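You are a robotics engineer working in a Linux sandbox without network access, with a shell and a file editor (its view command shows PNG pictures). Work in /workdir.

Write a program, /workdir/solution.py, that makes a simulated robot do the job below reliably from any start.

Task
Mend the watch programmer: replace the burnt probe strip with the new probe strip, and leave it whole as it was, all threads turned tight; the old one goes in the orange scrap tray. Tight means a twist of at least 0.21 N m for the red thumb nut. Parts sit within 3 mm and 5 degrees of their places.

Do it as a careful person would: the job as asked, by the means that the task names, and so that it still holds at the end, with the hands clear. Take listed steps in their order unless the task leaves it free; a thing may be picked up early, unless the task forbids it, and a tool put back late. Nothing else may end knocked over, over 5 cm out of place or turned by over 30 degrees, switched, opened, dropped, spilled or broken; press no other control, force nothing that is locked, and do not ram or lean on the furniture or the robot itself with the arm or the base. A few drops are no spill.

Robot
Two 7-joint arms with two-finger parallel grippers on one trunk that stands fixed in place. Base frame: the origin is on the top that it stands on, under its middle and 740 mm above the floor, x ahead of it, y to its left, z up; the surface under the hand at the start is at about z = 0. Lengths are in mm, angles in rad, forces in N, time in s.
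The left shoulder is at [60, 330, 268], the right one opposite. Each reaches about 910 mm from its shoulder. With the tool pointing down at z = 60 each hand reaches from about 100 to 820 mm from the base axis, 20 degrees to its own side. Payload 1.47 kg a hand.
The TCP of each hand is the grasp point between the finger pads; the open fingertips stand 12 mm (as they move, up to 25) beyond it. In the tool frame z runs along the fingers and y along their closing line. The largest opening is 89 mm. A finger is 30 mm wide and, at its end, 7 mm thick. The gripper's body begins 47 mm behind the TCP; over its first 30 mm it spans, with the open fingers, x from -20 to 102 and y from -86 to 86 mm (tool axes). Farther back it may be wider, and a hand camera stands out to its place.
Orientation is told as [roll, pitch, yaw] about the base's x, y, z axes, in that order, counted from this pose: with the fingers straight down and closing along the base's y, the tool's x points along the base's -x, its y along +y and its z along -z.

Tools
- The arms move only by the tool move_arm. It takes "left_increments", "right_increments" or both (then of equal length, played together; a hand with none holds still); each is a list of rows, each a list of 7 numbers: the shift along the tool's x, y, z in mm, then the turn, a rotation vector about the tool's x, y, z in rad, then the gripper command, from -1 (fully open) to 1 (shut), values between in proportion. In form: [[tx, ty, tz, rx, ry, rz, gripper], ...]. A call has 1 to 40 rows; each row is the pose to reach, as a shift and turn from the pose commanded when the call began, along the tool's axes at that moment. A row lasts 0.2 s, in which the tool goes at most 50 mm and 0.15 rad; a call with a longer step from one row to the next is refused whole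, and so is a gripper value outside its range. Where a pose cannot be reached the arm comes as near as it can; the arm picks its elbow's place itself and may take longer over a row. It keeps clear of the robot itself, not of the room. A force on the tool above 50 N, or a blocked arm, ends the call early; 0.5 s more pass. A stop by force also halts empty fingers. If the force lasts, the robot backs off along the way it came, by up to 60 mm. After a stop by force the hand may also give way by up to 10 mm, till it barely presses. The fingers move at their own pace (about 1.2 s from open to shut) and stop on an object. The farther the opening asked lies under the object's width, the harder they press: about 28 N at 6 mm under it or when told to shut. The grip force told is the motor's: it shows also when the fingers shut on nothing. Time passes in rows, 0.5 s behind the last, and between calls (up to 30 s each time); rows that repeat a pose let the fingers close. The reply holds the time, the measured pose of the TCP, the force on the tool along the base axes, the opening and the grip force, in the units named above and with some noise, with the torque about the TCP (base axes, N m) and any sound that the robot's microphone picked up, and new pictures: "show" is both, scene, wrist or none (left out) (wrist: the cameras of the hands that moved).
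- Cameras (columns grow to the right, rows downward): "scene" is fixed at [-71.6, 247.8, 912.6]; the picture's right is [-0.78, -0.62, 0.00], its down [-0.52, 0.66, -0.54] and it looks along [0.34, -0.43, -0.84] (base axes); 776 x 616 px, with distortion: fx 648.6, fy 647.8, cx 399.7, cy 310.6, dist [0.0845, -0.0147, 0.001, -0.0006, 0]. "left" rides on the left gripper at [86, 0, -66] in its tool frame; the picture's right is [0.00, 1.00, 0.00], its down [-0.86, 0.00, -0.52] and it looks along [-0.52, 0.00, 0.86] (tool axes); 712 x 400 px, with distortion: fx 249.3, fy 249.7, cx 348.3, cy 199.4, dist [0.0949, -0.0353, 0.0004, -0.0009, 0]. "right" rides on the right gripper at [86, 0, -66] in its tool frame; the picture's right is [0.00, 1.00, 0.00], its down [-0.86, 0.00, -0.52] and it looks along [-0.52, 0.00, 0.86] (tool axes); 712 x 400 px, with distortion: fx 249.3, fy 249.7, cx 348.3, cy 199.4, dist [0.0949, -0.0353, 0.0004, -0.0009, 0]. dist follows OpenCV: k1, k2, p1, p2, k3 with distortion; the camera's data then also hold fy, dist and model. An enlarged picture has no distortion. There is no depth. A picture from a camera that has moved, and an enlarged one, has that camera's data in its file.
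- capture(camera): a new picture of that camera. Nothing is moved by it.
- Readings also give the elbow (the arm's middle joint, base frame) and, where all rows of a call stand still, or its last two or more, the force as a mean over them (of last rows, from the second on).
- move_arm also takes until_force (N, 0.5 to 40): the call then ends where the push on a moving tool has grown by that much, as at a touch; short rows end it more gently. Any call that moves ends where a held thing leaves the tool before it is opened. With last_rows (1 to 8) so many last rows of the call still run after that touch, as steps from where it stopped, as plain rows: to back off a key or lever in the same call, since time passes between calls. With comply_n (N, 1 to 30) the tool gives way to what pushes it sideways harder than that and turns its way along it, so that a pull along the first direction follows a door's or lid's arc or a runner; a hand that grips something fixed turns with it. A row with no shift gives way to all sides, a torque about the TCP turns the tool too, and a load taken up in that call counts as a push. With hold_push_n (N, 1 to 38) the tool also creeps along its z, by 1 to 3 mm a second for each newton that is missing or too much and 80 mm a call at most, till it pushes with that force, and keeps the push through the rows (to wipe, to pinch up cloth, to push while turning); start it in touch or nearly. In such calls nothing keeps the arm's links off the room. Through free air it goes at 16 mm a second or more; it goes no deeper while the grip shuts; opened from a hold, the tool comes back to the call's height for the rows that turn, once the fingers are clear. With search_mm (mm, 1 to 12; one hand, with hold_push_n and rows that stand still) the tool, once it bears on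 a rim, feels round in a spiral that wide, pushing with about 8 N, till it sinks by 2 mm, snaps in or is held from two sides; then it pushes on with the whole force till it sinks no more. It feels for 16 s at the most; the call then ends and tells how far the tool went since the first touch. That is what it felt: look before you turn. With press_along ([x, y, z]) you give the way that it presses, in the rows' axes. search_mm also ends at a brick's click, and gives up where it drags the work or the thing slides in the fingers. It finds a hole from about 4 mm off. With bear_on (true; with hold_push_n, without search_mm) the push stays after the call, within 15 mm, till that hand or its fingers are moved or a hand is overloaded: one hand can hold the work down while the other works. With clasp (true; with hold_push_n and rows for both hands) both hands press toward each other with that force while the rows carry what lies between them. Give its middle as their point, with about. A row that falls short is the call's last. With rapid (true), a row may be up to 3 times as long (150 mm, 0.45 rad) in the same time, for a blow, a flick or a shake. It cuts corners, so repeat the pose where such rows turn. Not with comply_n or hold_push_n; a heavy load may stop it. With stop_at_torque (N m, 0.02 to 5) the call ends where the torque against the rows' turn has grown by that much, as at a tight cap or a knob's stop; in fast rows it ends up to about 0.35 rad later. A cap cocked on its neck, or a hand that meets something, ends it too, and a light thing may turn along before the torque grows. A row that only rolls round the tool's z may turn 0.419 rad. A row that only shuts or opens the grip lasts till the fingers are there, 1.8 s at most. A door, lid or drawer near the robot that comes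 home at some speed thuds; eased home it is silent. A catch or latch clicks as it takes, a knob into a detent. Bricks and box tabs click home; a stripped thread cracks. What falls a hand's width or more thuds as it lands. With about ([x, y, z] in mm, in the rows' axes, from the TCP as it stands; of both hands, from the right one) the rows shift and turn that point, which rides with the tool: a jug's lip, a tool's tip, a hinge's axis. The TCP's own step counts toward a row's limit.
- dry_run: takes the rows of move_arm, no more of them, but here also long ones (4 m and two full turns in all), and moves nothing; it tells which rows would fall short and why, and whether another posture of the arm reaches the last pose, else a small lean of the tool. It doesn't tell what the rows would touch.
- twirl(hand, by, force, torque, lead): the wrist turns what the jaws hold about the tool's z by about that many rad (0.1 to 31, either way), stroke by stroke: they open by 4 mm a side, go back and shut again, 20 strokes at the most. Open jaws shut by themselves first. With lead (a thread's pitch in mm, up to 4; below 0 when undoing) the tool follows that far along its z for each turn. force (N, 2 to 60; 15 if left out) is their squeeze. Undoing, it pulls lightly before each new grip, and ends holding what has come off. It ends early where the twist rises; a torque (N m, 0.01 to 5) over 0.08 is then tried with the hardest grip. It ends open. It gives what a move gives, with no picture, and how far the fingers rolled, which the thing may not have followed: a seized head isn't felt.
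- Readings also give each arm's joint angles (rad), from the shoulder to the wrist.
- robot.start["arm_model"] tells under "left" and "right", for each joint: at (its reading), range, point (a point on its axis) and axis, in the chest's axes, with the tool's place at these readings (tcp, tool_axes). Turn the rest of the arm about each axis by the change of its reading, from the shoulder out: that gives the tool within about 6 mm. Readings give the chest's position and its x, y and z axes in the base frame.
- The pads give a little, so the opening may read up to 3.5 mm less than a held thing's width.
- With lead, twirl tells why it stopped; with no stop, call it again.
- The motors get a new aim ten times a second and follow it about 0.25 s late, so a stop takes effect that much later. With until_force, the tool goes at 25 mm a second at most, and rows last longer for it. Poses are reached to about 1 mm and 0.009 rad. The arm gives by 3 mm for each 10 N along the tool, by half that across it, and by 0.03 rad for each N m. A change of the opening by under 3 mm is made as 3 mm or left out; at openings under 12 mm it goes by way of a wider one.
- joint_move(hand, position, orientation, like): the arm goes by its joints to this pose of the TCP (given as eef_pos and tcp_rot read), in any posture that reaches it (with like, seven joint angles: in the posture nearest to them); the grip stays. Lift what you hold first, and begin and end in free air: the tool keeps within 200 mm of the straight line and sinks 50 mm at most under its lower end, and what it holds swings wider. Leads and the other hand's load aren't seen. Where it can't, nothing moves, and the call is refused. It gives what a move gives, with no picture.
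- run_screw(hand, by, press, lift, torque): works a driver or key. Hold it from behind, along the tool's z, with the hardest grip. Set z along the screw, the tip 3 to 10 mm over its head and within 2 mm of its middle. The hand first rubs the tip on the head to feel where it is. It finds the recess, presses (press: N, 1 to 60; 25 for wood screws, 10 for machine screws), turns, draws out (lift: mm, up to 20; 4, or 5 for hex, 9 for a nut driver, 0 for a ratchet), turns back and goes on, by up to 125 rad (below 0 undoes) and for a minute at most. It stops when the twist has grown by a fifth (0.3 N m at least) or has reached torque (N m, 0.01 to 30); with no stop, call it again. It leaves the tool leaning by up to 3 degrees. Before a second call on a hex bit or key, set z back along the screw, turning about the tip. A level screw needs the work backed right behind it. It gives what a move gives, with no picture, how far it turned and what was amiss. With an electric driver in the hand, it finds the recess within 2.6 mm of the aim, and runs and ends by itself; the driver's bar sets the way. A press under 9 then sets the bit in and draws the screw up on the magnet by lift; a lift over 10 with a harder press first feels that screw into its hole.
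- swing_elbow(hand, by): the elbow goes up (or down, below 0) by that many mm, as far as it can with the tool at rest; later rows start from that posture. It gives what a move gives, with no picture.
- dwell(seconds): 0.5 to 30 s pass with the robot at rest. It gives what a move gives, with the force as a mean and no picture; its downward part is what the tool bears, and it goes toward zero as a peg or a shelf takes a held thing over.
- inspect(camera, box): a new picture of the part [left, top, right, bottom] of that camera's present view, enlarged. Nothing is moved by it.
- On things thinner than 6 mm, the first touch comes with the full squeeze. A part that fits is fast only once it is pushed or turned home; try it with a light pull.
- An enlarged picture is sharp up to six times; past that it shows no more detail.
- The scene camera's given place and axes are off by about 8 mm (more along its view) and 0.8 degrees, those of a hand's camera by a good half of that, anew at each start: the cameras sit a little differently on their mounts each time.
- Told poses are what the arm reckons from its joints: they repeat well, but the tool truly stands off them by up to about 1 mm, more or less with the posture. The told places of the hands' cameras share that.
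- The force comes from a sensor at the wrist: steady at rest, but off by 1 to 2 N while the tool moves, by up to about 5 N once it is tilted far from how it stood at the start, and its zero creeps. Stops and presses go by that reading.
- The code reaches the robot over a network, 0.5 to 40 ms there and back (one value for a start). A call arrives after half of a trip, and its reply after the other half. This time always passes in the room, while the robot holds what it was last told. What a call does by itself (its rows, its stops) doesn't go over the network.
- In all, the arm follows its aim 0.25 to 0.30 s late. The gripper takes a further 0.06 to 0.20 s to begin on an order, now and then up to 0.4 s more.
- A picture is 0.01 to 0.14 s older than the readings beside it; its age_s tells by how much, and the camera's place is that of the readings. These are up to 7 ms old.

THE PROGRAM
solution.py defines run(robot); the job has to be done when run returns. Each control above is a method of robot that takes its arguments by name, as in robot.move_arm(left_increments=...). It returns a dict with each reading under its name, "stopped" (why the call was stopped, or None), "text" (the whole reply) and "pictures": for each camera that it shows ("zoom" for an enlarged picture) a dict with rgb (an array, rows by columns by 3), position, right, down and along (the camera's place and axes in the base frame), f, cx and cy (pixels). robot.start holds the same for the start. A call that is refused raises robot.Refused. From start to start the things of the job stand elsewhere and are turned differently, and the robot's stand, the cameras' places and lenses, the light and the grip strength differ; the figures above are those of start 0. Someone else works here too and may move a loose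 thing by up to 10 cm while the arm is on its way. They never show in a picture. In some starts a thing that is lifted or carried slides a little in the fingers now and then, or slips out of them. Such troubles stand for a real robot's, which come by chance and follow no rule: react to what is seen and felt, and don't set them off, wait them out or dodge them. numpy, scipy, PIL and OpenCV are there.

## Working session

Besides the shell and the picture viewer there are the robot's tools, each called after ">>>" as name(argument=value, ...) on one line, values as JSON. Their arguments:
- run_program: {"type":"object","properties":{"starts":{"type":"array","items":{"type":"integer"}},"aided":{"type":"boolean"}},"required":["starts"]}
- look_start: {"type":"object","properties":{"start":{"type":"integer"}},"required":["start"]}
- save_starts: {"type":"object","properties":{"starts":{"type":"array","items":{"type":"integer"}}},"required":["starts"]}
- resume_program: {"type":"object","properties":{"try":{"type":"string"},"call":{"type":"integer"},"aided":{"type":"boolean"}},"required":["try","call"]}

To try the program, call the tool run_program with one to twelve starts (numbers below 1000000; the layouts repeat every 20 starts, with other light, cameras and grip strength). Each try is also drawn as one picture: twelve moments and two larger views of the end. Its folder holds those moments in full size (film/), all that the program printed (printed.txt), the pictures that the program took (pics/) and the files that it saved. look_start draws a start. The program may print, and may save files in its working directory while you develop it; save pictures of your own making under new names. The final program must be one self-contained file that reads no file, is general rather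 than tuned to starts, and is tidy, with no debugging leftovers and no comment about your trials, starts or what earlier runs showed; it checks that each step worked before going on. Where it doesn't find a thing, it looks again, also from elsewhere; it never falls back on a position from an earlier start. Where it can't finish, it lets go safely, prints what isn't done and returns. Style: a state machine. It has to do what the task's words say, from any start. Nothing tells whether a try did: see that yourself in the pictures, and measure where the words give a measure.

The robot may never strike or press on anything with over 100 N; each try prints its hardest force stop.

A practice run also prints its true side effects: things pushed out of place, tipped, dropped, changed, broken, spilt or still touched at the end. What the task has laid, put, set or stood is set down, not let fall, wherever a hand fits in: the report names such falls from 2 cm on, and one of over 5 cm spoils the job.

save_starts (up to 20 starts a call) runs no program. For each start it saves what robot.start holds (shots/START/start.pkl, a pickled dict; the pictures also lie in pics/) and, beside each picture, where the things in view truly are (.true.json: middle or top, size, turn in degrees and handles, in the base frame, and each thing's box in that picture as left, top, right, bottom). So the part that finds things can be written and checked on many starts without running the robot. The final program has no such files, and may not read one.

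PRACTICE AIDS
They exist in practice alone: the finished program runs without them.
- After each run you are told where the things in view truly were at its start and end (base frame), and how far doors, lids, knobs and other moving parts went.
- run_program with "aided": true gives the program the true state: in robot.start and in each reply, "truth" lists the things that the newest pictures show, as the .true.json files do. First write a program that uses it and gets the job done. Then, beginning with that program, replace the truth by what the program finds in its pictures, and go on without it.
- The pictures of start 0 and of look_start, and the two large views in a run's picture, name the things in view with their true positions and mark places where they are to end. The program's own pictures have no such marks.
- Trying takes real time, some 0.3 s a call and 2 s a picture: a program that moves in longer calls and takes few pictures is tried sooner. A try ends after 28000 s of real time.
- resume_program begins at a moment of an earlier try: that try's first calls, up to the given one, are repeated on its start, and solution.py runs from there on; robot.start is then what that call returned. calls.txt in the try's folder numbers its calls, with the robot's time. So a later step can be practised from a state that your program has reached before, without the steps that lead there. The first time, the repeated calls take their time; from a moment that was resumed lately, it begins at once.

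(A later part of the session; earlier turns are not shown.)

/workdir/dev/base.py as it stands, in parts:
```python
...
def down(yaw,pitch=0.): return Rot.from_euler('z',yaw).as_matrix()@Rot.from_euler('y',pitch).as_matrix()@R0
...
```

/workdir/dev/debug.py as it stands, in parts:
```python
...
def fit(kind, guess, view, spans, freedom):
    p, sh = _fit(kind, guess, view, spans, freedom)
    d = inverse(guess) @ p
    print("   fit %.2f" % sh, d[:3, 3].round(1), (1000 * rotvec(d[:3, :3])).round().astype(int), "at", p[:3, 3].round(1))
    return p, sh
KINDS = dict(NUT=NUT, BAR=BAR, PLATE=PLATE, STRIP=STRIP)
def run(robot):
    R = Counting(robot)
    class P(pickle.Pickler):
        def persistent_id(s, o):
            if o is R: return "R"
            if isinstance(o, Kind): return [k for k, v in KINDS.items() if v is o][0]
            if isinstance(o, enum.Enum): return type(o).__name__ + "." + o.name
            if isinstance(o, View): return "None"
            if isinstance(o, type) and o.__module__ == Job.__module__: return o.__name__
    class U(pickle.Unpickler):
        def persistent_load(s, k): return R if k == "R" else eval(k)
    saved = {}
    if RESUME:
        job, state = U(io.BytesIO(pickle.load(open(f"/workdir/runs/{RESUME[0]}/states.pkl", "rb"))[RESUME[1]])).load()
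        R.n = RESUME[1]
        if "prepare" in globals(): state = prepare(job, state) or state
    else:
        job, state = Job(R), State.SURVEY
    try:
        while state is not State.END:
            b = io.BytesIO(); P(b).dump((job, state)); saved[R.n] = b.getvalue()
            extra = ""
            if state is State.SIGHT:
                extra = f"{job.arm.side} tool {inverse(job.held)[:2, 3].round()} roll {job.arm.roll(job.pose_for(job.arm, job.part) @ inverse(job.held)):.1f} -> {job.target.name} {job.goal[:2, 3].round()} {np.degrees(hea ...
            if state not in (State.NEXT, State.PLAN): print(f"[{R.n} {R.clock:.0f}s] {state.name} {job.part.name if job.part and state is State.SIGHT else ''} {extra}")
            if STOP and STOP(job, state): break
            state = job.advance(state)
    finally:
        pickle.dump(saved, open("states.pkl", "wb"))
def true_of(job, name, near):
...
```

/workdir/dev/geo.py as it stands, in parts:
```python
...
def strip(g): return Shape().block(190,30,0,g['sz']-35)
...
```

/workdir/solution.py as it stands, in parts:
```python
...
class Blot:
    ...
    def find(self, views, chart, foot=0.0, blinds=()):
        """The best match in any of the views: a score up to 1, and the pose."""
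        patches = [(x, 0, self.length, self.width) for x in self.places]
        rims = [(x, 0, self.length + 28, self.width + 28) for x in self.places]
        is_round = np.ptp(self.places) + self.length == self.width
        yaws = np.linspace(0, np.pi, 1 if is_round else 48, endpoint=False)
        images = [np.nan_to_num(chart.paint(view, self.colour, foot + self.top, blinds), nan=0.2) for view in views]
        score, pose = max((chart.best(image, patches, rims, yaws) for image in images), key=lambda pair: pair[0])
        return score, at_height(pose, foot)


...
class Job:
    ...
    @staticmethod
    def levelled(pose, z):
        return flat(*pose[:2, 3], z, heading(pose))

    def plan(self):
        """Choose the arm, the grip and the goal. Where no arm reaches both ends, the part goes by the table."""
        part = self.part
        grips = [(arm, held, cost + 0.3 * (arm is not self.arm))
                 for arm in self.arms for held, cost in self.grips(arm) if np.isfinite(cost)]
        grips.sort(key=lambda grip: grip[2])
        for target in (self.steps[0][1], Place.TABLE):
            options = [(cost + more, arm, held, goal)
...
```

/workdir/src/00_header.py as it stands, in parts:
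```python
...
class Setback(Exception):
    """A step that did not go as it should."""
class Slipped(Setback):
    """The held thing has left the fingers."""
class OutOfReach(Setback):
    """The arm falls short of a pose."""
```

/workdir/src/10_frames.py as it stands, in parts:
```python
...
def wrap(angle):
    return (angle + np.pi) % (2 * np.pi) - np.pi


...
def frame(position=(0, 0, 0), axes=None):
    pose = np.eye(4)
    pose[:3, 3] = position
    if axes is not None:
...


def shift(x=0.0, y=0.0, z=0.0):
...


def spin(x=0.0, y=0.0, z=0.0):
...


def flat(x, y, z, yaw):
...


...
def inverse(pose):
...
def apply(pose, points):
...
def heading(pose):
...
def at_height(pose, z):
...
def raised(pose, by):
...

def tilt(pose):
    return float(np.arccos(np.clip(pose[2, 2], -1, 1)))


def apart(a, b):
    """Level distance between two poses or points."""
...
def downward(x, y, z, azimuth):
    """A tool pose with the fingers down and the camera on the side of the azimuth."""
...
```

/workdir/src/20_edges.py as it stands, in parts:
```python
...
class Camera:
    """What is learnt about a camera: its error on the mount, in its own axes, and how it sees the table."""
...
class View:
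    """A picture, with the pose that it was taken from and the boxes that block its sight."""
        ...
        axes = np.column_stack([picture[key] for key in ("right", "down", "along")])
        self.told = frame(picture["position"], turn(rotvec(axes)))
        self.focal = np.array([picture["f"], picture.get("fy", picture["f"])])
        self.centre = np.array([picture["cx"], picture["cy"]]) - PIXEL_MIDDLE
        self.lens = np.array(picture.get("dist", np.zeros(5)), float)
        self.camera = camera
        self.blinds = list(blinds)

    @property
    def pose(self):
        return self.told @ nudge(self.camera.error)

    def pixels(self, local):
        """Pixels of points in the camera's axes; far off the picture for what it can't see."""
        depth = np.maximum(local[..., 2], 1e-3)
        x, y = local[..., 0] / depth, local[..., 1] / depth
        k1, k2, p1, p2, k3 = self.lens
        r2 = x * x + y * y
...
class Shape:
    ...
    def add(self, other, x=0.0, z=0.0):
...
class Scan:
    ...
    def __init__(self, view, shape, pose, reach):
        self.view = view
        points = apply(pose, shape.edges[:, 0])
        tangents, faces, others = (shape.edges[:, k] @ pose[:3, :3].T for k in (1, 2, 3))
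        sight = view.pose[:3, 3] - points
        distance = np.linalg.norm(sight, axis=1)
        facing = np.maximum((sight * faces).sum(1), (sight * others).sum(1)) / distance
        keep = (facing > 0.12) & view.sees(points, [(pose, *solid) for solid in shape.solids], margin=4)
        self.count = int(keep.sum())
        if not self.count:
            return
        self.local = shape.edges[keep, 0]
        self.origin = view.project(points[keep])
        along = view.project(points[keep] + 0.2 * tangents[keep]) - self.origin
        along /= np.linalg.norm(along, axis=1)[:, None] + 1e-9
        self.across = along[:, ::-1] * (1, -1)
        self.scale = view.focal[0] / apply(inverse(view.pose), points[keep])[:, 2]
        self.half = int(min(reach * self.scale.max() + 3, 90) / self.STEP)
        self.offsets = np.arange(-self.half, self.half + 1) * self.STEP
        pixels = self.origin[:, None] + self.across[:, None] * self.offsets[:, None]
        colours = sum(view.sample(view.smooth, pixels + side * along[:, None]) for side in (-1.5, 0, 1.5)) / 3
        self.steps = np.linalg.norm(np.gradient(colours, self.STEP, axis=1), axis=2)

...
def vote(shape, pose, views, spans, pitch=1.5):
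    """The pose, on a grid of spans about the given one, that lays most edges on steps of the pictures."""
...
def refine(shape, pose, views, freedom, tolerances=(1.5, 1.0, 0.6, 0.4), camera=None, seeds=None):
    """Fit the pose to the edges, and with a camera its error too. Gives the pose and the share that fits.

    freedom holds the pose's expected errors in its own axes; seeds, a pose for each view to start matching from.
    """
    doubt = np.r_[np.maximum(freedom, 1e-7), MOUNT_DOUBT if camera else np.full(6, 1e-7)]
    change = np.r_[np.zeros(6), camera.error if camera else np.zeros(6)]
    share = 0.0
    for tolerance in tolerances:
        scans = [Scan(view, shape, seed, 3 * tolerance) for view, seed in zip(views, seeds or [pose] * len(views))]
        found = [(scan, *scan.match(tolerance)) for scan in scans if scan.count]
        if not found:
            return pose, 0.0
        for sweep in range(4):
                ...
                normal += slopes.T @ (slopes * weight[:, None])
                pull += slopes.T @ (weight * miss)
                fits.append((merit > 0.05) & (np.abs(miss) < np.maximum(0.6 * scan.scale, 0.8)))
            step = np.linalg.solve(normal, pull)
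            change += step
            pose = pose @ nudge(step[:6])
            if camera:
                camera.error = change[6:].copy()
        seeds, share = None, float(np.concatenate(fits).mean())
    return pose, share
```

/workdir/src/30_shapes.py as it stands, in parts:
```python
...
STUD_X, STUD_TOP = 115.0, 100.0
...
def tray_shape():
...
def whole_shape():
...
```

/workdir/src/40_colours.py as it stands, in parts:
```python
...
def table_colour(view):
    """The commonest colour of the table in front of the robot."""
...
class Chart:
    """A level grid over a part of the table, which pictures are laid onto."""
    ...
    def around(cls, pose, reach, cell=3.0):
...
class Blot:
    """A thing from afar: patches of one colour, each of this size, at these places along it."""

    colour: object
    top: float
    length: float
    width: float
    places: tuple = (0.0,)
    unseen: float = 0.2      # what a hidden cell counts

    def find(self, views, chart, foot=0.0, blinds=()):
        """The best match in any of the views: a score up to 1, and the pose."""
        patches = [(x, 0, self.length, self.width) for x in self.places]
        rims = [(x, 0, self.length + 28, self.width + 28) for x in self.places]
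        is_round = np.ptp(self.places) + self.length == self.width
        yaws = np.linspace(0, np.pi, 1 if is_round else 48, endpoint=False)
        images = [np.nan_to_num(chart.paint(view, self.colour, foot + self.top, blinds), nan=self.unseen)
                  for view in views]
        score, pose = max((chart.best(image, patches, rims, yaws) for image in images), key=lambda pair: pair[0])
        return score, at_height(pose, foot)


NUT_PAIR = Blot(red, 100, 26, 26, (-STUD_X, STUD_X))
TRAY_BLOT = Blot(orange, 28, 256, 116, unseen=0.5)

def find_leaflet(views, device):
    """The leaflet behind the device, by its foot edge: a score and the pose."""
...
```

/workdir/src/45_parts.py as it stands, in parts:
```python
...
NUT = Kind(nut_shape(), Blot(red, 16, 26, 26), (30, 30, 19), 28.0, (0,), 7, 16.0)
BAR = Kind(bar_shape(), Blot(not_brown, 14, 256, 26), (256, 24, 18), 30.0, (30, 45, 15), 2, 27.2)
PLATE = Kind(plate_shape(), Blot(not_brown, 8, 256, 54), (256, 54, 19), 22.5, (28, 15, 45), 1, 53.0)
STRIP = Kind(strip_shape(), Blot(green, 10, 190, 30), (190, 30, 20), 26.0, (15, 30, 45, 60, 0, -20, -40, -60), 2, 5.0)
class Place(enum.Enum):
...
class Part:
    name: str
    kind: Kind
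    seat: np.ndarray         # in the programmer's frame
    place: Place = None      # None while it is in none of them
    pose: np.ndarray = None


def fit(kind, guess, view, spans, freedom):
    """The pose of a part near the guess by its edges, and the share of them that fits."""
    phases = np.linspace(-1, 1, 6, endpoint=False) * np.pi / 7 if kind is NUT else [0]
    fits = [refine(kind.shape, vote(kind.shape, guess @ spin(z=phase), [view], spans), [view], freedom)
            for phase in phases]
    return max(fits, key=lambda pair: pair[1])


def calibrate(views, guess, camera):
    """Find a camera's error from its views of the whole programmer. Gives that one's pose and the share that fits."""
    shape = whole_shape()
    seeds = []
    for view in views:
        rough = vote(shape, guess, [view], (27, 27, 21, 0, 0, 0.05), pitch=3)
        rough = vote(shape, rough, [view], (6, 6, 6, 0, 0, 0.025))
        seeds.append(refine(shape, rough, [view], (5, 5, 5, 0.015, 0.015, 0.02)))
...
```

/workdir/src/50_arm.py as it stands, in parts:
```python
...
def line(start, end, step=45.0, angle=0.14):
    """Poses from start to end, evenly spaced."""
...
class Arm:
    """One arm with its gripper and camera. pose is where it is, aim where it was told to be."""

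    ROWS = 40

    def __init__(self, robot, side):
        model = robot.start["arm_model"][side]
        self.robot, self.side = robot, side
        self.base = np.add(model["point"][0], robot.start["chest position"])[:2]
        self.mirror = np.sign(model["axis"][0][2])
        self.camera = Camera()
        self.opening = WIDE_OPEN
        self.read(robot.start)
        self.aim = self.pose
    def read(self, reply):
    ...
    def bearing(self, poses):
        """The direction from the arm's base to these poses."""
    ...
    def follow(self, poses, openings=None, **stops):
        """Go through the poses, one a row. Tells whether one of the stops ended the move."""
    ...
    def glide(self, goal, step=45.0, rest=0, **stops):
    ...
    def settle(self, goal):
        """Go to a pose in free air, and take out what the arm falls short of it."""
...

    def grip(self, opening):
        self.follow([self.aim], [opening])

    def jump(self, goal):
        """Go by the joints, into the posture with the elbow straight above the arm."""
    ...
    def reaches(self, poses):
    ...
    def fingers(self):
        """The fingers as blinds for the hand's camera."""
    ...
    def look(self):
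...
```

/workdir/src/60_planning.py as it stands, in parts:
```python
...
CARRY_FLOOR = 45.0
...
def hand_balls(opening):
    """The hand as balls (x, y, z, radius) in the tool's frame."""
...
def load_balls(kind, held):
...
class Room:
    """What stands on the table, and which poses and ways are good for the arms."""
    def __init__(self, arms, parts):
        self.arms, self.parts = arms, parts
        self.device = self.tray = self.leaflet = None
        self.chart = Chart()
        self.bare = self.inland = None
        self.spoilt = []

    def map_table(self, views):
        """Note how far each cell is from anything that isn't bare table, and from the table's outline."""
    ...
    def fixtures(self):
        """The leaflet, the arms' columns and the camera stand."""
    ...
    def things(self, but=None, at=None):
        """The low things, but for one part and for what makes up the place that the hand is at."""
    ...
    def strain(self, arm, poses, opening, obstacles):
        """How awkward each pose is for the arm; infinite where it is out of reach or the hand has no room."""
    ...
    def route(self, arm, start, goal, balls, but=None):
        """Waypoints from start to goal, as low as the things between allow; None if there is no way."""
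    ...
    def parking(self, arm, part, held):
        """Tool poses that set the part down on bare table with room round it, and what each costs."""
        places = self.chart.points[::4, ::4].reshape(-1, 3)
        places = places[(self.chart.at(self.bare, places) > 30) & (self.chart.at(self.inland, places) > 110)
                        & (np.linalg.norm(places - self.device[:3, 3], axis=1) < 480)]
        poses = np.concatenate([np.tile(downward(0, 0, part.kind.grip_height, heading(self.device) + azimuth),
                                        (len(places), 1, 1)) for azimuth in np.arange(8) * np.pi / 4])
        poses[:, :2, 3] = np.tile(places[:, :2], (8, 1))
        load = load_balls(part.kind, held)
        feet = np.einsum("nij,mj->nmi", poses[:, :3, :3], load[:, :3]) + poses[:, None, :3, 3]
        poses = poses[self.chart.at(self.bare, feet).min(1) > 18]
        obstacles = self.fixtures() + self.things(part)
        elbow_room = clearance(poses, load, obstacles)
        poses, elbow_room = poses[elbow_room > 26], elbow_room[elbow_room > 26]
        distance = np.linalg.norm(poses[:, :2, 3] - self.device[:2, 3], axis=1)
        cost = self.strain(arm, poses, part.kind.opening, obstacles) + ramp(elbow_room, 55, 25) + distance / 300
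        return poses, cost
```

View /workdir/m0.png

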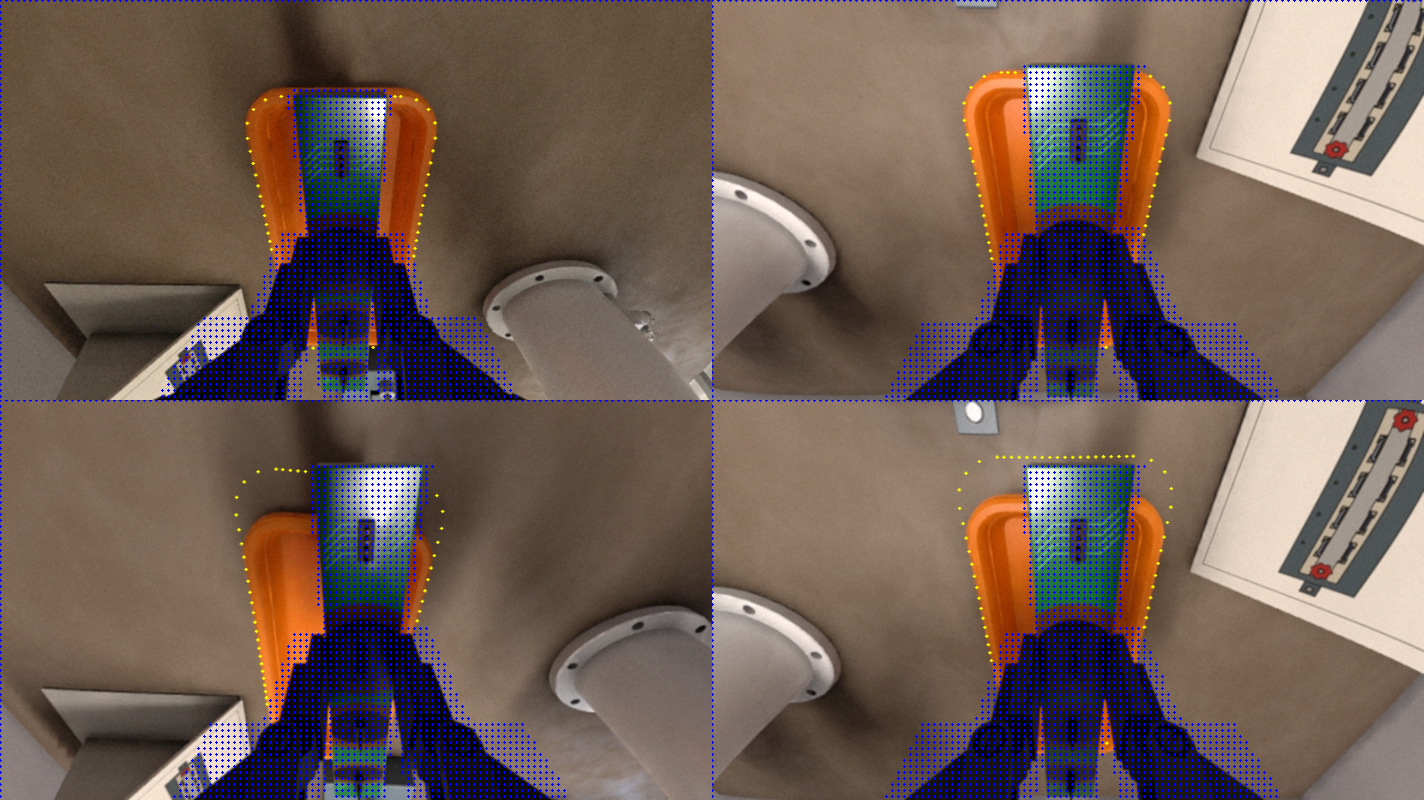

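```bash
cd /workdir && python3 - <<'EOF'
p='src/40_colours.py'; s=open(p).read()
s=s.replace('''    unseen: float = 0.2      # what a hidden cell counts
''','')
s=s.replace("blinds), nan=self.unseen)\n                  for view in views]","blinds), nan=0.2) for view in views]")
s=s.replace(", unseen=0.5)",")")
open(p,'w').write(s)

p='src/20_edges.py'; s=open(p).read()
s=s.replace('''        self.local = shape.edges[keep, 0]
''','''        self.local = shape.edges[keep, 0]
        self.lengthwise = np.abs(shape.edges[keep, 1, 0]) > 0.95
''')
s=s.replace('''        seeds, share = None, float(np.concatenate(fits).mean())
    return pose, share''','''        fits, lengthwise = np.concatenate(fits), np.concatenate([scan.lengthwise for scan, _, _ in found])
        seeds, share = None, np.mean([fits[group].sum() / max(group.sum(), 8) for group in (lengthwise, ~lengthwise)])
    return pose, float(share)''')
s=s.replace('''    freedom holds the pose's expected errors in its own axes; seeds, a pose for each view to start matching from.
''','''    freedom holds the pose's expected errors in its own axes; seeds, a pose for each view to start matching from.
    The edges along the thing make up only half of the share, as they also fit where it is shifted lengthwise.
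''')
open(p,'w').write(s)

p='src/45_parts.py'; s=open(p).read()
s=s.replace('''    pose: np.ndarray = None
''','''    pose: np.ndarray = None
    twist: float = 0.0       # what a nut has been turned up to


@dataclass
class Step:
    part: Part
    place: Place
    twist: float = 0.0       # to turn a seated nut up to
    slack: float = 0.0       # the angle to turn it back by after that

    @property
    def done(self):
        return self.part.place is self.place and self.part.twist >= self.twist

    def __str__(self):
        return f"{self.part.name} " + (f"turned up to {self.twist} N m" if self.twist else self.place.value)
''')
open(p,'w').write(s)

p='src/50_arm.py'; s=open(p).read()
s=s.replace('''    ROWS = 40
''','''    ROWS = 40
    GIVE = 0.35     # mm for each N along the tool
''')
s=s.replace('''    def grip(self, opening):''','''    def feel_in(self, push, reach):
        """Bear down and feel round in a spiral till the held thing sinks in."""
        if not self.follow([self.aim] * 3, hold_push_n=push, search_mm=reach):
            self.aim = raised(self.pose, -self.GIVE * push)

    def grip(self, opening):''')
open(p,'w').write(s)
EOF
cat > src/55_wrench.py <<'EOF'


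# ---------------------------------------------------------------- threads

LEAD = 1.25 / (2 * np.pi)    # mm for each rad
THREAD_LENGTH = 7.4          # from where a nut catches down to its seat
STROKE = 2 * np.pi * 4 / 7   # a whole number of the nut's lobes
UNDO, DO_UP = 1, -1
SEATED = 0.12                # N m


class Wrench:
    """A hand that has a thumb nut on its stud. Turns count anticlockwise from above."""

    def __init__(self, arm, nut, seat_height, middle):
        self.arm = arm
        self.axis = nut[:2, 3].copy()
        self.seat_height = seat_height
        self.rise = nut[2, 3] - seat_height
        self.middle = middle     # of the rolls that the strokes use

    def turn(self, angle, step=0.4, **stops):
        """Turn the nut along its thread. Tells whether one of the stops ended that."""
        arm, start = self.arm, self.arm.aim
        count = int(np.ceil(abs(angle) / step))
        spoke = start[:3, 3] - np.r_[self.axis, 0]
        stopped = arm.follow([frame(apply(flat(*self.axis, LEAD * part, part), spoke), start[:3, :3]) @ spin(z=-part)
                              for part in angle * np.arange(1, count + 1) / count], **stops)
        self.rise += LEAD * (arm.roll(arm.aim) - arm.roll(start))
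        self.axis += 0.05 * np.clip(arm.force[:2], -15, 15)
        return stopped

    def regrip(self, sense):
        """Let go, roll back to where a stroke in this sense begins, and take hold again."""
        arm = self.arm
        centred = downward(*self.axis, self.seat_height + self.rise + NUT.grip_height, heading(arm.aim))
        angle = self.middle - sense * STROKE / 2 - arm.roll(centred)
        rolls = [centred @ spin(z=-part) for part in np.linspace(0, angle, int(abs(angle) / 0.4) + 2)]
        poses = [arm.aim, *rolls, rolls[-1]]
        arm.follow(poses, [NUT.size[1] + 12] * (len(poses) - 1) + [NUT.squeeze])
        if not NUT.is_between(arm.width):
            raise Slipped("the nut is no longer between the fingers")

    def is_fast(self):
        """Pull lightly at the nut, to feel whether its thread holds it."""
        arm, rest, level = self.arm, self.arm.aim, self.arm.pose[2, 3]
        arm.follow([at_height(rest, level + 1.5)] + [at_height(rest, level + 3)] * 3)
        fast = arm.pose[2, 3] < level + 1.0
        arm.follow([rest])
        return fast

    def run_off(self):
        """Undo the nut till its thread no longer holds it."""
        self.turn(UNDO * 0.4, step=0.1)
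        self.turn(UNDO * (STROKE - 0.4))
        while self.rise < THREAD_LENGTH or self.is_fast():
            if self.rise > 2 * THREAD_LENGTH:
                raise Setback("the nut doesn't come off its thread")
            self.regrip(UNDO)
            self.turn(UNDO * STROKE)

    def catch(self):
        """With the nut resting on the start of the thread, press lightly and turn till it holds."""
        arm = self.arm
        for push in (4, 7, 10):
            self.rise = THREAD_LENGTH
            arm.follow([at_height(arm.aim, arm.pose[2, 3] - arm.GIVE * push)] * 2)
            if self.turn(DO_UP * STROKE, step=0.3, stop_at_torque=0.3):
                raise Setback("the nut binds on the start of its thread")
            if self.is_fast():
                return
            self.turn(UNDO * STROKE)
        raise Setback("the nut doesn't catch its thread")

    def run_on(self):
        """Run the nut down to just above its seat; any farther, a nut on its own would tip the bar up."""
        while self.rise > LEAD * STROKE + 0.2:
            self.regrip(DO_UP)
            self.turn(DO_UP * STROKE)

    def seat(self):
        """Run the nut down till it bears."""
        for _ in range(5):
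            if self.turn(DO_UP * STROKE, step=0.1, stop_at_torque=SEATED):
                return
            self.regrip(DO_UP)
        raise Setback("the nut doesn't come to bear")

    def tighten(self, twist):
        """Turn on in small steps till the wrist steadily reads this twist. Gives what it reads."""
        readings = [0.0, 0.0]
        self.regrip(DO_UP)
        for _ in range(int(STROKE / 0.05)):
            self.turn(DO_UP * 0.05)
            readings.append(self.arm.torque[2])
            if np.median(readings[-3:]) >= twist:
                break
        return float(np.median(readings[-3:]))
EOF
python3 - <<'EOF'
p='/workdir/src/45_parts.py'; s=open(p).read()
s=s.replace('''    @property
    def box(self):''','''    def is_between(self, opening):
        """Whether fingers that have shut to this opening have the part."""
        return -4 < opening - self.size[1] < 2.5

    @property
    def box(self):''')
open(p,'w').write(s)
EOF
cat > src/70_job.py <<'EOF'


# ---------------------------------------------------------------- the job

TRANSIT = 350.0          # the TCP's height for moves over the leaflet
TRAY_FLOOR = 4.0
GOOD_FIT = 0.6
TIGHT = 0.35             # N m; the job asks for 0.21
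SETBACKS_A_STEP = 7
PROBES = [(0, 0), (1.5, 0), (-1.5, 0), (0, 1.5), (0, -1.5), (1.5, 1.5), (-1.5, -1.5), (-1.5, 1.5), (1.5, -1.5),
          (3, 0), (-3, 0)]


class State(enum.Enum):
    SURVEY = enum.auto()
    CALIBRATE = enum.auto()
    NEXT = enum.auto()
    PLAN = enum.auto()
    SIGHT = enum.auto()
    GRASP = enum.auto()
    UNSCREW = enum.auto()
    LIFT = enum.auto()
    CARRY = enum.auto()
    ENTER = enum.auto()
    LOWER = enum.auto()
    SCREW = enum.auto()
    TIGHTEN = enum.auto()
    RELEASE = enum.auto()
    VERIFY = enum.auto()
    RECOVER = enum.auto()
    FIND = enum.auto()
    SEARCH = enum.auto()
    INSPECT = enum.auto()
    WITHDRAW = enum.auto()
    END = enum.auto()


class Job:
    """The state machine. Each state is the method of its name, and gives the next state."""

    def __init__(self, robot):
        self.robot = robot
        self.arms = [Arm(robot, "left"), Arm(robot, "right")]
        self.scene_camera = Camera()
        first, second = (Part(f"{side} thumb nut", NUT, shift(x, 0, 84), Place.SEAT)
                         for side, x in (("left", -STUD_X), ("right", STUD_X)))
        bar = Part("clamp bar", BAR, shift(z=66), Place.SEAT)
        plate = Part("nest plate", PLATE, shift(z=47), Place.SEAT)
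        burnt = Part("burnt probe strip", STRIP, shift(z=35), Place.SEAT)
        self.new = Part("new probe strip", STRIP, shift(z=35), Place.TABLE)
        self.room = Room(self.arms, [first, second, bar, plate, burnt, self.new])
        self.steps = [Step(part, Place.TABLE) for part in (first, second, bar, plate)] + [Step(burnt, Place.TRAY)]
        self.steps += [Step(part, Place.SEAT) for part in (self.new, plate, bar, first, second)]
        # The bar rocks on the modules, so the nuts are drawn up in turns, with the bar level.
        self.steps += [Step(second, Place.SEAT, SEATED, slack=0.8), Step(first, Place.SEAT, SEATED),
                       Step(second, Place.SEAT, TIGHT), Step(first, Place.SEAT, TIGHT)]
        self.views = []
        self.device_for = {}     # the programmer's pose as each arm reckons it
        self.parked = set()
        self.setbacks = 0
        self.arm = self.part = self.target = None
        self.held = None         # the part's pose in the tool's frame
        self.goal = None         # the pose that it is to be brought to
        self.holding = False

    def run(self):
        state = State.SURVEY
        while state is not State.END:
            state = self.advance(state)

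    def advance(self, state):
        try:
            return getattr(self, state.name.lower())()
        except (Setback, self.robot.Refused) as trouble:
            print(f"Setback in {state.name}: {trouble}")
            self.setbacks += 1
            if isinstance(trouble, Slipped) and self.holding:
                self.part.pose, self.holding = self.arm.pose @ self.held, False
            if isinstance(trouble, OutOfReach):
                self.room.spoilt.append((self.arm, self.arm.pose))
            return State.END if state is State.WITHDRAW or self.setbacks > 2 * SETBACKS_A_STEP else State.RECOVER

    # ------------------------------------------------------------ getting about

    def lookout(self, arm, z, azimuth=0.0):
        """A pose high before the arm's base, with the camera looking down on the table."""
        return downward(*arm.base, z, azimuth) @ shift(x=210) @ spin(y=0.4)

    def above(self, arm, pose):
        """The pose at the height for long moves that lies nearest to straight above this one."""
        spoke = pose[:2, 3] - arm.base
        place = arm.base + spoke * np.clip(np.linalg.norm(spoke), 200, 560) / np.linalg.norm(spoke)
        return downward(*place, TRANSIT, heading(pose))

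    def park(self, arm):
        if arm not in self.parked:
            if arm.aim[2, 3] < TRANSIT - 5:
                clear = at_height(arm.aim, max(arm.aim[2, 3], 200))
                arm.follow(line(arm.aim, clear) + line(clear, self.above(arm, arm.aim)))
            arm.jump(self.lookout(arm, 620))
            self.parked.add(arm)

    def travel(self, goal):
        """Bring the working hand to a pose in free air, with the other arm out of the way."""
        arm = self.arm
        for other in self.arms:
            if other is not arm:
                self.park(other)
        if arm in self.parked:
            self.parked.remove(arm)
            arm.jump(self.above(arm, goal))
        balls = hand_balls(arm.opening)
        if self.holding:
            balls = np.vstack([balls, load_balls(self.part.kind, self.held)])
        waypoints = self.room.route(arm, arm.aim, goal, balls, self.part if self.holding else None)
        if waypoints is None:
            raise OutOfReach(f"the {arm.side} hand has no clear way")
        legs = zip([arm.aim] + waypoints, waypoints)
        arm.follow([pose for leg in legs for pose in line(*leg, 30 if self.holding else 45, 0.145)] + [goal])

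    def easiest(self, poses):
        """Of these poses in free air the one that suits the working arm best, the earlier the better; or None."""
        cost = self.room.strain(self.arm, np.array(poses), self.arm.opening, self.room.fixtures())
        cost += 0.7 * np.arange(len(poses))
        return poses[cost.argmin()] if np.isfinite(cost.min()) else None

    def scene(self):
        return View(self.robot.capture(camera="scene")["pictures"]["scene"], self.scene_camera)

    def overview(self, swing=0.0):
        """Pictures of the whole table from both hands, swung inward by so much, and from the scene camera."""
        views = []
        for arm in sorted(self.arms, key=lambda each: each is not self.arm):
            self.park(arm)
        for arm in self.arms:
            arm.jump(self.lookout(arm, 480, -swing * np.sign(arm.base[1])))
            arm.glide(arm.aim)
            views.append(arm.look())
            arm.jump(self.lookout(arm, 620))
        views.append(self.scene())
        for view in views:
            if view.camera.table is None:
                view.camera.table = table_colour(view)
        return views

    def views_round(self, rolls):
        """The working hand's views of the programmer from above, one for each roll that it reaches."""
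        arm, device, views = self.arm, self.room.device, []
        for roll, z in zip(rolls, itertools.cycle((230, 190))):
            azimuth = arm.bearing(device) + roll
            outward = np.sign(np.cos(azimuth - heading(device)))
            pose = self.easiest([downward(*(device @ shift(x=outward * x))[:2, 3], z, azimuth) for x in (70, 40, 10, -20)])
            if pose is not None:
                self.travel(pose)
                views.append(arm.look())
        return views

    # ------------------------------------------------------------ getting to know the table

    def survey(self):
        """Find the programmer, the leaflet, the tray and the new strip."""
        room, self.views = self.room, []
        for swing in (0.0, 0.6, 1.1):
            self.views += self.overview(swing)
            score, device = NUT_PAIR.find(self.views, room.chart)
            room.device = device if inverse(device)[1, 3] < 0 else device @ spin(z=np.pi)
            if min(score, self.find_surroundings()) > 0.35:
                return State.CALIBRATE
        raise Setback("not all things of the job are in sight")

    def find_surroundings(self):
        room = self.room
        leaflet_score, room.leaflet = find_leaflet(self.views, room.device)
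        tray_score, room.tray = TRAY_BLOT.find(self.views, room.chart)
        strip_score, self.new.pose = STRIP.blot.find(self.views, room.chart, blinds=room.blinds(self.new))
        room.map_table(self.views)
        return min(leaflet_score, tray_score, strip_score)

    def calibrate(self):
        """Each hand looks at the programmer from all round, to learn how its camera sits and where the studs are."""
        room = self.room
        for self.arm in [arm for arm in self.arms if arm not in self.device_for]:
            views = self.views_round(np.array([-2.1, -0.7, 0.7, 2.1]) + 0.15 * self.setbacks)
            if len(views) < 2:
                raise Setback(f"the {self.arm.side} hand can't look at the programmer")
            self.arm.camera.error = np.zeros(6)
            pose, share = calibrate(views, room.device, self.arm.camera)
            if share < 0.5:
                raise Setback(f"the {self.arm.side} camera doesn't make out the programmer")
            self.device_for[self.arm] = room.device = pose
        scene = self.views[-1]
        score, seen = NUT_PAIR.find([scene], Chart.around(room.device, 200))
        if score > 0.5:
            scene.camera.error[:3] += (room.device - seen)[:3, 3] @ scene.told[:3, :3]
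        self.find_surroundings()
        for part in room.parts:
            if part.place is Place.SEAT:
                part.pose = room.device @ part.seat
        return State.NEXT

    # ------------------------------------------------------------ planning a step

    def next(self):
        """Take up the first step that is not done."""
        while self.steps and self.steps[0].done:
            print(f"Done: {self.steps.pop(0)}.")
            self.setbacks = 0
        if not self.steps:
            return State.INSPECT
        self.part = self.steps[0].part
        return State.PLAN

    def seat_for(self, arm):
        return self.device_for[arm] @ self.part.seat

    def pose_for(self, arm):
        return self.seat_for(arm) if self.part.place is Place.SEAT else self.part.pose

    def on_stud(self, pose):
        return self.part.kind is NUT and apart(pose, self.room.device @ self.part.seat) < 4

    def sense(self):
        """Which way the present step turns a nut that is on its stud."""
        return DO_UP if self.steps[0].twist and self.part.place is Place.SEAT else UNDO

    def stroke_window(self, arm):
        """The middle of the best range of rolls for turning the nut on its stud, and what it costs."""
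        middles, seat = np.linspace(-0.8, 0.8, 9), self.seat_for(arm)
        costs = [self.room.strain(arm, np.array([self.at_stud(arm, seat, middle + roll)
                                                 for roll in np.linspace(-STROKE / 2, STROKE / 2, 9)]),
                                  NUT.opening, self.room.fixtures()).max() for middle in middles]
        return middles[np.argmin(costs)], min(costs)

    @staticmethod
    def at_stud(arm, nut, roll):
        return downward(*nut[:2, 3], nut[2, 3] + NUT.grip_height, arm.bearing(nut) + roll)

    def grips(self, arm):
        """The ways to hold the part: its pose in the tool's frame, and what that way costs."""
        kind, pose = self.part.kind, self.pose_for(arm)
        if self.on_stud(pose):
            roll, cost = self.stroke_window(arm)
            return [(inverse(self.at_stud(arm, pose, roll - self.sense() * STROKE / 2)) @ pose, cost)]
        sides = (np.arange(14) + 0.5) * np.pi / 7 if kind is NUT else (0, np.pi)
        ways = [(spin(z=side) @ shift(x, 0, kind.grip_height) @ spin(x=np.pi), 0.4 * rank)
                for side in sides for rank, x in enumerate(kind.grip_places)]
        obstacles = self.room.fixtures() + self.room.things(self.part, self.room.place_under(pose))
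        strains = self.room.strain(arm, np.array([pose @ way for way, _ in ways]), kind.opening, obstacles)
        return [(inverse(way), cost + strain) for (way, cost), strain in zip(ways, strains)]

    def goals(self, arm, held, target):
        """Poses of the part at the target, and what each costs the arm with the part held like this."""
        room, kind = self.room, self.part.kind
        if target is Place.TABLE:
            tools, costs = room.parking(arm, self.part, held)
            return [(levelled(tools[k] @ held, 0), costs[k]) for k in np.argsort(costs)[:40:4]]
        home = raised(room.tray, TRAY_FLOOR) if target is Place.TRAY else self.seat_for(arm)
        if kind is NUT:
            roll, cost = self.stroke_window(arm)
            return [(flat(*home[:3, 3], heading(self.at_stud(arm, home, roll + STROKE / 2) @ held)), cost)]
        poses = [home @ spin(z=2 * np.pi * k / kind.symmetry) for k in range(kind.symmetry)]
        obstacles = room.fixtures() + room.things(self.part, target)
        return list(zip(poses, room.strain(arm, np.array(poses) @ inverse(held), kind.opening, obstacles)))

    def choose(self, grips, target):
        """Settle on the best of these grips (arm, held, cost, tool pose) that has a way to the target."""
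        part = self.part
        options = [(cost + more, arm, held, tool, goal) for arm, held, cost, tool in grips
                   for goal, more in self.goals(arm, held, target) if np.isfinite(more)]
        for _, arm, held, tool, goal in sorted(options, key=lambda option: option[0]):
            balls = np.vstack([hand_balls(part.kind.size[1]), load_balls(part.kind, held)])
            if self.room.route(arm, tool, goal @ inverse(held), balls, part):
                self.arm, self.held, self.goal, self.target = arm, held, goal, target
                return True
        return False

    def choose_anew(self, target):
        """With the part in hand, settle on a goal at the target."""
        return self.choose([(self.arm, self.held, 0, self.arm.aim)], target)

    def plan(self):
        """Choose the arm, the grip and the goal. Where no arm reaches both ends, the part goes by the table."""
        grips = [(arm, held, cost + 0.3 * (arm is not self.arm), self.pose_for(arm) @ inverse(held))
                 for arm in self.arms for held, cost in self.grips(arm) if np.isfinite(cost)]
        grips.sort(key=lambda grip: grip[2])
        target = self.steps[0].place
        if (target is not Place.TABLE and self.choose(grips, target)) or self.choose(grips[:3], Place.TABLE):
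            return State.SIGHT
        raise Setback(f"no hand can take the {self.part.name} to its place")

    # ------------------------------------------------------------ seeing the part

    def hover(self, tool):
        """Where the hand looks from at a part that it grips with this pose."""
        return raised(tool, 50 if self.part.kind is NUT else 95)

    def locate(self, view, guess, reach=0):
        """The part near the guess in a hand's view, or within reach of it by its colour; None if it isn't there."""
        kind, room, guesses = self.part.kind, self.room, [guess]
        if reach:
            score, spot = kind.blot.find([view], Chart.around(guess, reach + kind.size[0] / 2),
                                         blinds=room.blinds(self.part, Place.TRAY))
            if score > 0.3:
                guesses.append(levelled(facing_like(spot, guess), TRAY_FLOOR * (room.place_under(spot) is Place.TRAY)))
        fits = []
        for each in guesses:
            if self.on_stud(each):
                fits.append(fit(kind, each, view, (1.5, 1.5, 3, 0, 0, 0), (0.7, 0.7, 3, 0, 0, 0.1)))
            elif room.place_under(each) is Place.SEAT:
                fits.append(fit(kind, each, view, (3, 3, 4.5, 0, 0.035, 0.012), (2, 2, 2, 0.01, 0.02, 0.02)))
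            else:
                pose, share = fit(kind, each, view, (6, 6, 0, 0, 0, 0.06 * (kind is not NUT)), (3, 3, 0.3, 0, 0.002, 0.1))
                fits.append((levelled(pose, each[2, 3]), share))
        pose, share = max(fits, key=lambda pair: pair[1])
        return pose if share > GOOD_FIT else None

    def note(self, pose):
        """Keep the part's pose, and the place that it is in with that pose."""
        part, room = self.part, self.room
        part.pose, part.place = pose, room.place_under(pose)
        if part.place is Place.SEAT:
            ends = np.array([(end * (part.kind.size[0] / 2 - 15), 0, 0) for end in (-1, 1)])
            off = apply(inverse(self.seat_for(self.arm)) @ pose, ends)
            if np.abs(off[:, 1:]).max() > 3 or abs(off[:, 0].mean()) > 3:
                part.place = None
        elif part.place is Place.TRAY:
            if np.any(np.abs(apply(inverse(room.tray) @ pose, part.kind.underside)[:, :2]) > (120, 50)):
                part.place = None

    def sight(self):
        """Look at the part from above the planned grip."""
        arm, part = self.arm, self.part
        guess = self.pose_for(arm)
        self.travel(self.hover(guess @ inverse(self.held)))
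        pose = self.locate(arm.look(), guess, 130 * (self.room.place_under(guess) is not Place.SEAT))
        if pose is None:
            raise Setback(f"the {part.name} isn't where it was")
        if self.on_stud(pose):
            pose = frame(pose[:3, 3], guess[:3, :3])
        self.note(pose)
        if part.place is Place.SEAT:
            part.pose = levelled(pose, guess[2, 3])
        return State.PLAN if apart(pose, guess) > 12 or abs(wrap(heading(pose) - heading(guess))) > 0.2 else State.GRASP

    # ------------------------------------------------------------ taking it

    def grasp(self):
        arm, part, kind = self.arm, self.part, self.part.kind
        tool = part.pose @ inverse(self.held)
        if not arm.reaches([raised(tool, 30), tool]):
            arm.pose = tool
            raise OutOfReach(f"the {arm.side} hand can't get down to the {part.name}")
        arm.opening = kind.opening
        arm.glide(raised(tool, 45))
        arm.settle(raised(tool, 22))
        pose = self.locate(arm.look(), part.pose)
        if pose is None or apart(pose, part.pose) > 4:
            raise Setback(f"the {part.name} is no longer under the hand")
        if arm.glide(tool, step=3.5, until_force=7) and arm.pose[2, 3] > tool[2, 3] + 2:
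            raise Setback(f"the fingers meet something beside the {part.name}")
        arm.grip(kind.squeeze)
        if not kind.is_between(arm.width):
            raise Setback(f"the fingers don't have the {part.name}")
        if self.on_stud(part.pose):
            return State.UNSCREW if self.sense() == UNDO else State.TIGHTEN
        self.held[[0, 2], 3] = (inverse(arm.pose) @ part.pose)[[0, 2], 3]
        self.holding, part.place = True, None
        return State.LIFT

    def wrench(self, nut):
        return Wrench(self.arm, nut, self.part.seat[2, 3], self.stroke_window(self.arm)[0])

    def unscrew(self):
        self.part.place, self.part.twist = None, 0.0
        self.wrench(self.part.pose).run_off()
        self.holding = True
        return State.LIFT

    def lift(self):
        """Draw the part straight up, clear of what it stands in."""
        arm, part = self.arm, self.part
        foot = arm.pose @ self.held
        clear = {Place.SEAT: part.seat[2, 3] + part.kind.entry + 6, Place.TRAY: 40, Place.TABLE: 12}
        rise = max(clear[self.room.place_under(foot)] - foot[2, 3], 3)
        if arm.glide(raised(arm.aim, rise), step=5, until_force=15):
            part.pose, self.holding = arm.pose @ self.held, False
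            raise Setback(f"the {part.name} sticks")
        self.check_hold()
        return State.CARRY

    def check_hold(self):
        """See how the part sits in the fingers."""
        arm, kind = self.arm, self.part.kind
        view, guess = arm.look(), arm.pose @ self.held
        if arm.width < kind.size[1] - 4:
            raise Slipped(f"the {self.part.name} has left the fingers")
        if kind is NUT:
            pose, share = fit(kind, guess, view, (4.5, 4.5, 0, 0, 0, 0), (1.5, 1.5, 1.0, 0.01, 0.01, 0.1))
            pose[:3, :3] = guess[:3, :3]
        else:
            pose, share = fit(kind, guess, view, (9, 0, 6, 0, 0.08, 0), (3, 1, 3, 0.002, 0.03, 0.01))
        if share > GOOD_FIT:
            self.held = inverse(arm.pose) @ pose

    # ------------------------------------------------------------ bringing it and setting it down

    def carry(self):
        """Bring the part over its goal."""
        if self.target is Place.TRAY:
            self.aim_at_tray()
        height = self.part.kind.entry + 12 if self.target is Place.SEAT else CARRY_FLOOR
        self.travel(raised(self.goal, height) @ inverse(self.held))
        self.check_hold()
        return State.ENTER if self.target is Place.SEAT else State.LOWER

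    def find_tray(self, views, blinds=()):
        """See where the tray stands now. Tells whether it was seen."""
        room = self.room
        score, spot = TRAY_BLOT.find(views, Chart.around(room.tray, 300), blinds=blinds)
        shape = tray_shape()
        if score > 0.45:
            spot = vote(shape, spot, views[:1], (12, 12, 0, 0, 0, 0.08), pitch=3)
            pose, share = refine(shape, spot, views[:1], (5, 5, 1, 0, 0, 0.05), (3, 2, 1.5, 1))
            room.tray = levelled(pose if share > 0.5 else spot, 0)
            print("   tray", round(score, 2), round(share, 2), room.tray[:2, 3], heading(room.tray))
        return score > 0.45

    def aim_at_tray(self):
        """Look at the tray from beside it, where the strip in the hand doesn't hide it."""
        arm = self.arm
        tool = raised(self.goal @ inverse(self.held), 130)
        sides = [tool @ shift(45, y) @ spin(z=roll) for roll in (0, 0.6, -0.6) for y in (-120, 120)]
        while (pose := self.easiest(sides)) is not None:
            sides = [side for side in sides if side is not pose]
            self.travel(pose)
            view = arm.look()
            view.blinds.append((arm.pose @ self.held, *self.part.kind.box))
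            if self.find_tray([view]) or self.find_tray([each.look() for each in self.parked] + [self.scene()]):
                if self.choose_anew(Place.TRAY) or self.choose_anew(Place.TABLE):
                    return
                break
        raise Setback("the hand doesn't get over the tray")

    def enter(self):
        """Feel the part onto its studs or between its brackets."""
        arm, kind = self.arm, self.part.kind
        if kind is NUT:
            return self.enter_nut()
        for probe in PROBES:
            goal = self.goal @ shift(*probe)
            tool = goal @ inverse(self.held)
            arm.settle(raised(tool, kind.entry + 3))
            stopped = arm.glide(raised(tool, kind.entry - 4), step=1.0, until_force=3)
            print("   probe", probe, stopped, (inverse(tool) @ arm.pose)[:3, 3].round(1), arm.force, arm.torque)
            if arm.pose[2, 3] < tool[2, 3] + kind.entry - 3:
                self.goal = goal
                return State.LOWER
            arm.glide(raised(arm.aim, 6), rest=1)
            self.check_hold()
        raise Setback(f"the {self.part.name} doesn't go in")

    def enter_nut(self):
        arm, tool = self.arm, self.goal @ inverse(self.held)
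        arm.settle(raised(tool, NUT.entry + 3))
        if not arm.glide(raised(tool, THREAD_LENGTH - 4), step=1.0, until_force=3):
            raise Setback(f"the {self.part.name} misses its stud")
        touch = arm.pose[2, 3] - tool[2, 3]
        if touch > THREAD_LENGTH + 1.5:
            arm.feel_in(push=5, reach=5)
        height = arm.pose[2, 3] - tool[2, 3]
        print("   nut", round(touch, 1), round(height, 1), (arm.pose - tool)[:2, 3], arm.force)
        if height > max(THREAD_LENGTH + 3, touch - 4.5):
            raise Setback(f"the {self.part.name} doesn't go onto its stud")
        return State.SCREW

    def lower(self):
        """Feel the part down till it rests."""
        arm, tool = self.arm, self.goal @ inverse(self.held)
        if arm.aim[2, 3] > tool[2, 3] + 5:
            if self.target is not Place.SEAT:
                arm.glide(raised(tool, arm.aim[2, 3] - tool[2, 3]))
            arm.glide(raised(tool, 4), step=4, until_force=6)
        if arm.pose[2, 3] < tool[2, 3] + 6:
            arm.glide(raised(tool, -4), step=1.0, until_force=4)
        print("   down", (inverse(tool) @ arm.pose)[:3, 3].round(1), arm.force, arm.torque)
        if arm.pose[2, 3] > tool[2, 3] + 3:
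            if self.target is Place.TABLE:
                self.room.taken.append((self.goal, *self.part.kind.box, 0))
            raise Setback(f"the {self.part.name} stops short of its place")
        return State.RELEASE

    def screw(self):
        """Start the nut on its thread and run it down."""
        wrench = self.wrench(self.arm.pose @ self.held)
        wrench.catch()
        self.part.pose, self.holding = self.goal, False
        wrench.run_on()
        return State.RELEASE

    def tighten(self):
        step, nut = self.steps[0], self.part
        wrench = self.wrench(nut.pose)
        wrench.seat()
        if step.twist > SEATED:
            twist = wrench.tighten(step.twist)
            print(f"The {nut.name} stands {twist:.2f} N m.")
            if twist < 0.75 * step.twist:
                raise Setback(f"the {nut.name} doesn't get tight")
        if step.slack:
            wrench.regrip(UNDO)
            wrench.turn(UNDO * step.slack, step=0.1)
        nut.twist = step.twist
        return State.RELEASE

    def release(self):
        arm = self.arm
        self.part.pose, self.holding = self.goal, False
        arm.grip(self.part.kind.opening)
        tool = arm.aim
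        arm.follow(line(tool, raised(tool, 25), 12) + line(raised(tool, 25), self.hover(tool)) + [self.hover(tool)])
        return State.VERIFY

    def verify(self):
        """See that the part lies where it was meant to."""
        part, view = self.part, self.arm.look()
        if self.target is Place.TRAY:
            self.find_tray([view])
        pose = self.locate(view, part.pose)
        if pose is not None:
            self.note(pose)
        if pose is None or part.place is not self.target:
            raise Setback(f"the {part.name} isn't seen {self.target.value}")
        return State.NEXT

    # ------------------------------------------------------------ after a setback

    def recover(self):
        """Try again with the part in hand, or set it down; with an empty hand, get clear and look for it."""
        arm, given_up = self.arm, self.setbacks > SETBACKS_A_STEP
        if self.part is None:
            return State.WITHDRAW if self.setbacks > 2 else State.SURVEY
        if self.holding:
            if given_up or self.target is Place.TABLE or self.setbacks % 2 == 0:
                self.choose_anew(Place.TABLE)
            return State.LIFT
        if arm not in self.parked:
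            arm.grip(self.part.kind.opening)
            arm.glide(at_height(arm.aim, max(arm.aim[2, 3], 220)), rest=1)
        return State.WITHDRAW if given_up else State.FIND

    def find(self):
        """Look for the part round where it was last."""
        arm, part = self.arm, self.part
        if arm in self.parked:
            return State.SEARCH
        view, seat = arm.look(), self.seat_for(arm)
        guesses = [levelled(part.pose, 0)]
        if apart(part.pose, seat) < 60:
            guesses = [raised(facing_like(seat, part.pose), z) for z in np.arange(0, part.kind.entry + 6, 8)] + guesses
        for guess in guesses:
            pose = self.locate(view, guess, 160 * (guess is guesses[-1]))
            if pose is not None:
                self.note(pose)
                return State.NEXT
        return State.SEARCH

    def search(self):
        """Look for the part all over the table."""
        part, room = self.part, self.room
        for swing in (0.0, 0.6, 1.1):
            score, pose = part.kind.blot.find(self.overview(swing), room.chart, blinds=room.blinds(part))
            if score > 0.4:
                part.pose, part.place = facing_like(pose, part.pose), None
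                return State.PLAN
        raise Setback(f"the {part.name} is nowhere to be seen")

    # ------------------------------------------------------------ the end

    def inspect(self):
        """A last look at the whole programmer."""
        views = self.views_round((-0.7, 0.7))
        _, share = refine(whole_shape(), self.device_for[self.arm], views, (1, 1, 1, 0, 0, 0.005))
        print("   whole", share)
        print("The programmer is whole again." if share > 0.5 else "The programmer doesn't look as it did.")
        return State.WITHDRAW

    def withdraw(self):
        for step in self.steps:
            print(f"Not done: {step}.")
        for arm in sorted(self.arms, key=lambda each: each is not self.arm):
            self.park(arm)
        return State.END


def run(robot):
    Job(robot).run()
EOF
python3 - <<'EOF'
p='/workdir/src/10_frames.py'; s=open(p).read()
s=s.replace('''def tilt(pose):''','''def levelled(pose, z):
    return flat(*pose[:2, 3], z, heading(pose))


def facing_like(pose, other):
    """The pose, turned end for end if that brings its heading nearer to the other's."""
    return pose @ spin(z=np.pi * (abs(wrap(heading(pose) - heading(other))) > np.pi / 2))


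def tilt(pose):''')
open(p,'w').write(s)
p='/workdir/src/60_planning.py'; s=open(p).read()
s=s.replace('''        self.spoilt = []
''','''        self.spoilt = []     # arms, with poses that they fell short of
        self.taken = []      # boxes on the table where a part met something

    def place_under(self, pose):
        for place, centre, half in ((Place.SEAT, self.device, (139, 54)), (Place.TRAY, self.tray, (130, 60))):
            if np.all(np.abs((inverse(centre) @ pose)[:2, 3]) < half):
                return place
        return Place.TABLE
''')
s=s.replace('''        obstacles = self.fixtures() + self.things(part)
        elbow_room''','''        obstacles = self.fixtures() + self.things(part) + self.taken
        elbow_room''')
open(p,'w').write(s)
p='/workdir/dev/debug.py'; s=open(p).read()
s=s.replace("job.pose_for(job.arm, job.part)","job.pose_for(job.arm)")
s=s.replace('''KINDS = dict''','''_cal = calibrate
def calibrate(views, guess, camera):
    p, sh = _cal(views, guess, camera)
    print("   cal %.2f n=%d" % (sh, len(views)), camera.error[:3], (1000 * camera.error[3:]).round(), p[:2, 3], "%.4f" % heading(p))
    return p, sh
_tighten = Wrench.turn
def _turn(self, angle, step=0.4, **stops):
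    r0 = self.arm.roll(self.arm.aim); s = _tighten(self, angle, step, **stops)
    LOG.append(f"{self.arm.roll(self.arm.aim) - r0:.2f}:{self.arm.torque[2]:.2f}:{np.linalg.norm(self.arm.force[:2]):.0f}" if abs(angle) > 0.06 else f"{self.arm.torque[2]:.2f}")
    return s
LOG = []
Wrench.turn = _turn
KINDS = dict''')
s=s.replace('''            state = job.advance(state)
''','''            state = job.advance(state)
            if LOG: print("   turns", " ".join(LOG)); LOG.clear()
''')
open(p,'w').write(s)
EOF
./build.sh dev/debug.py && echo built
```

```text
built
```

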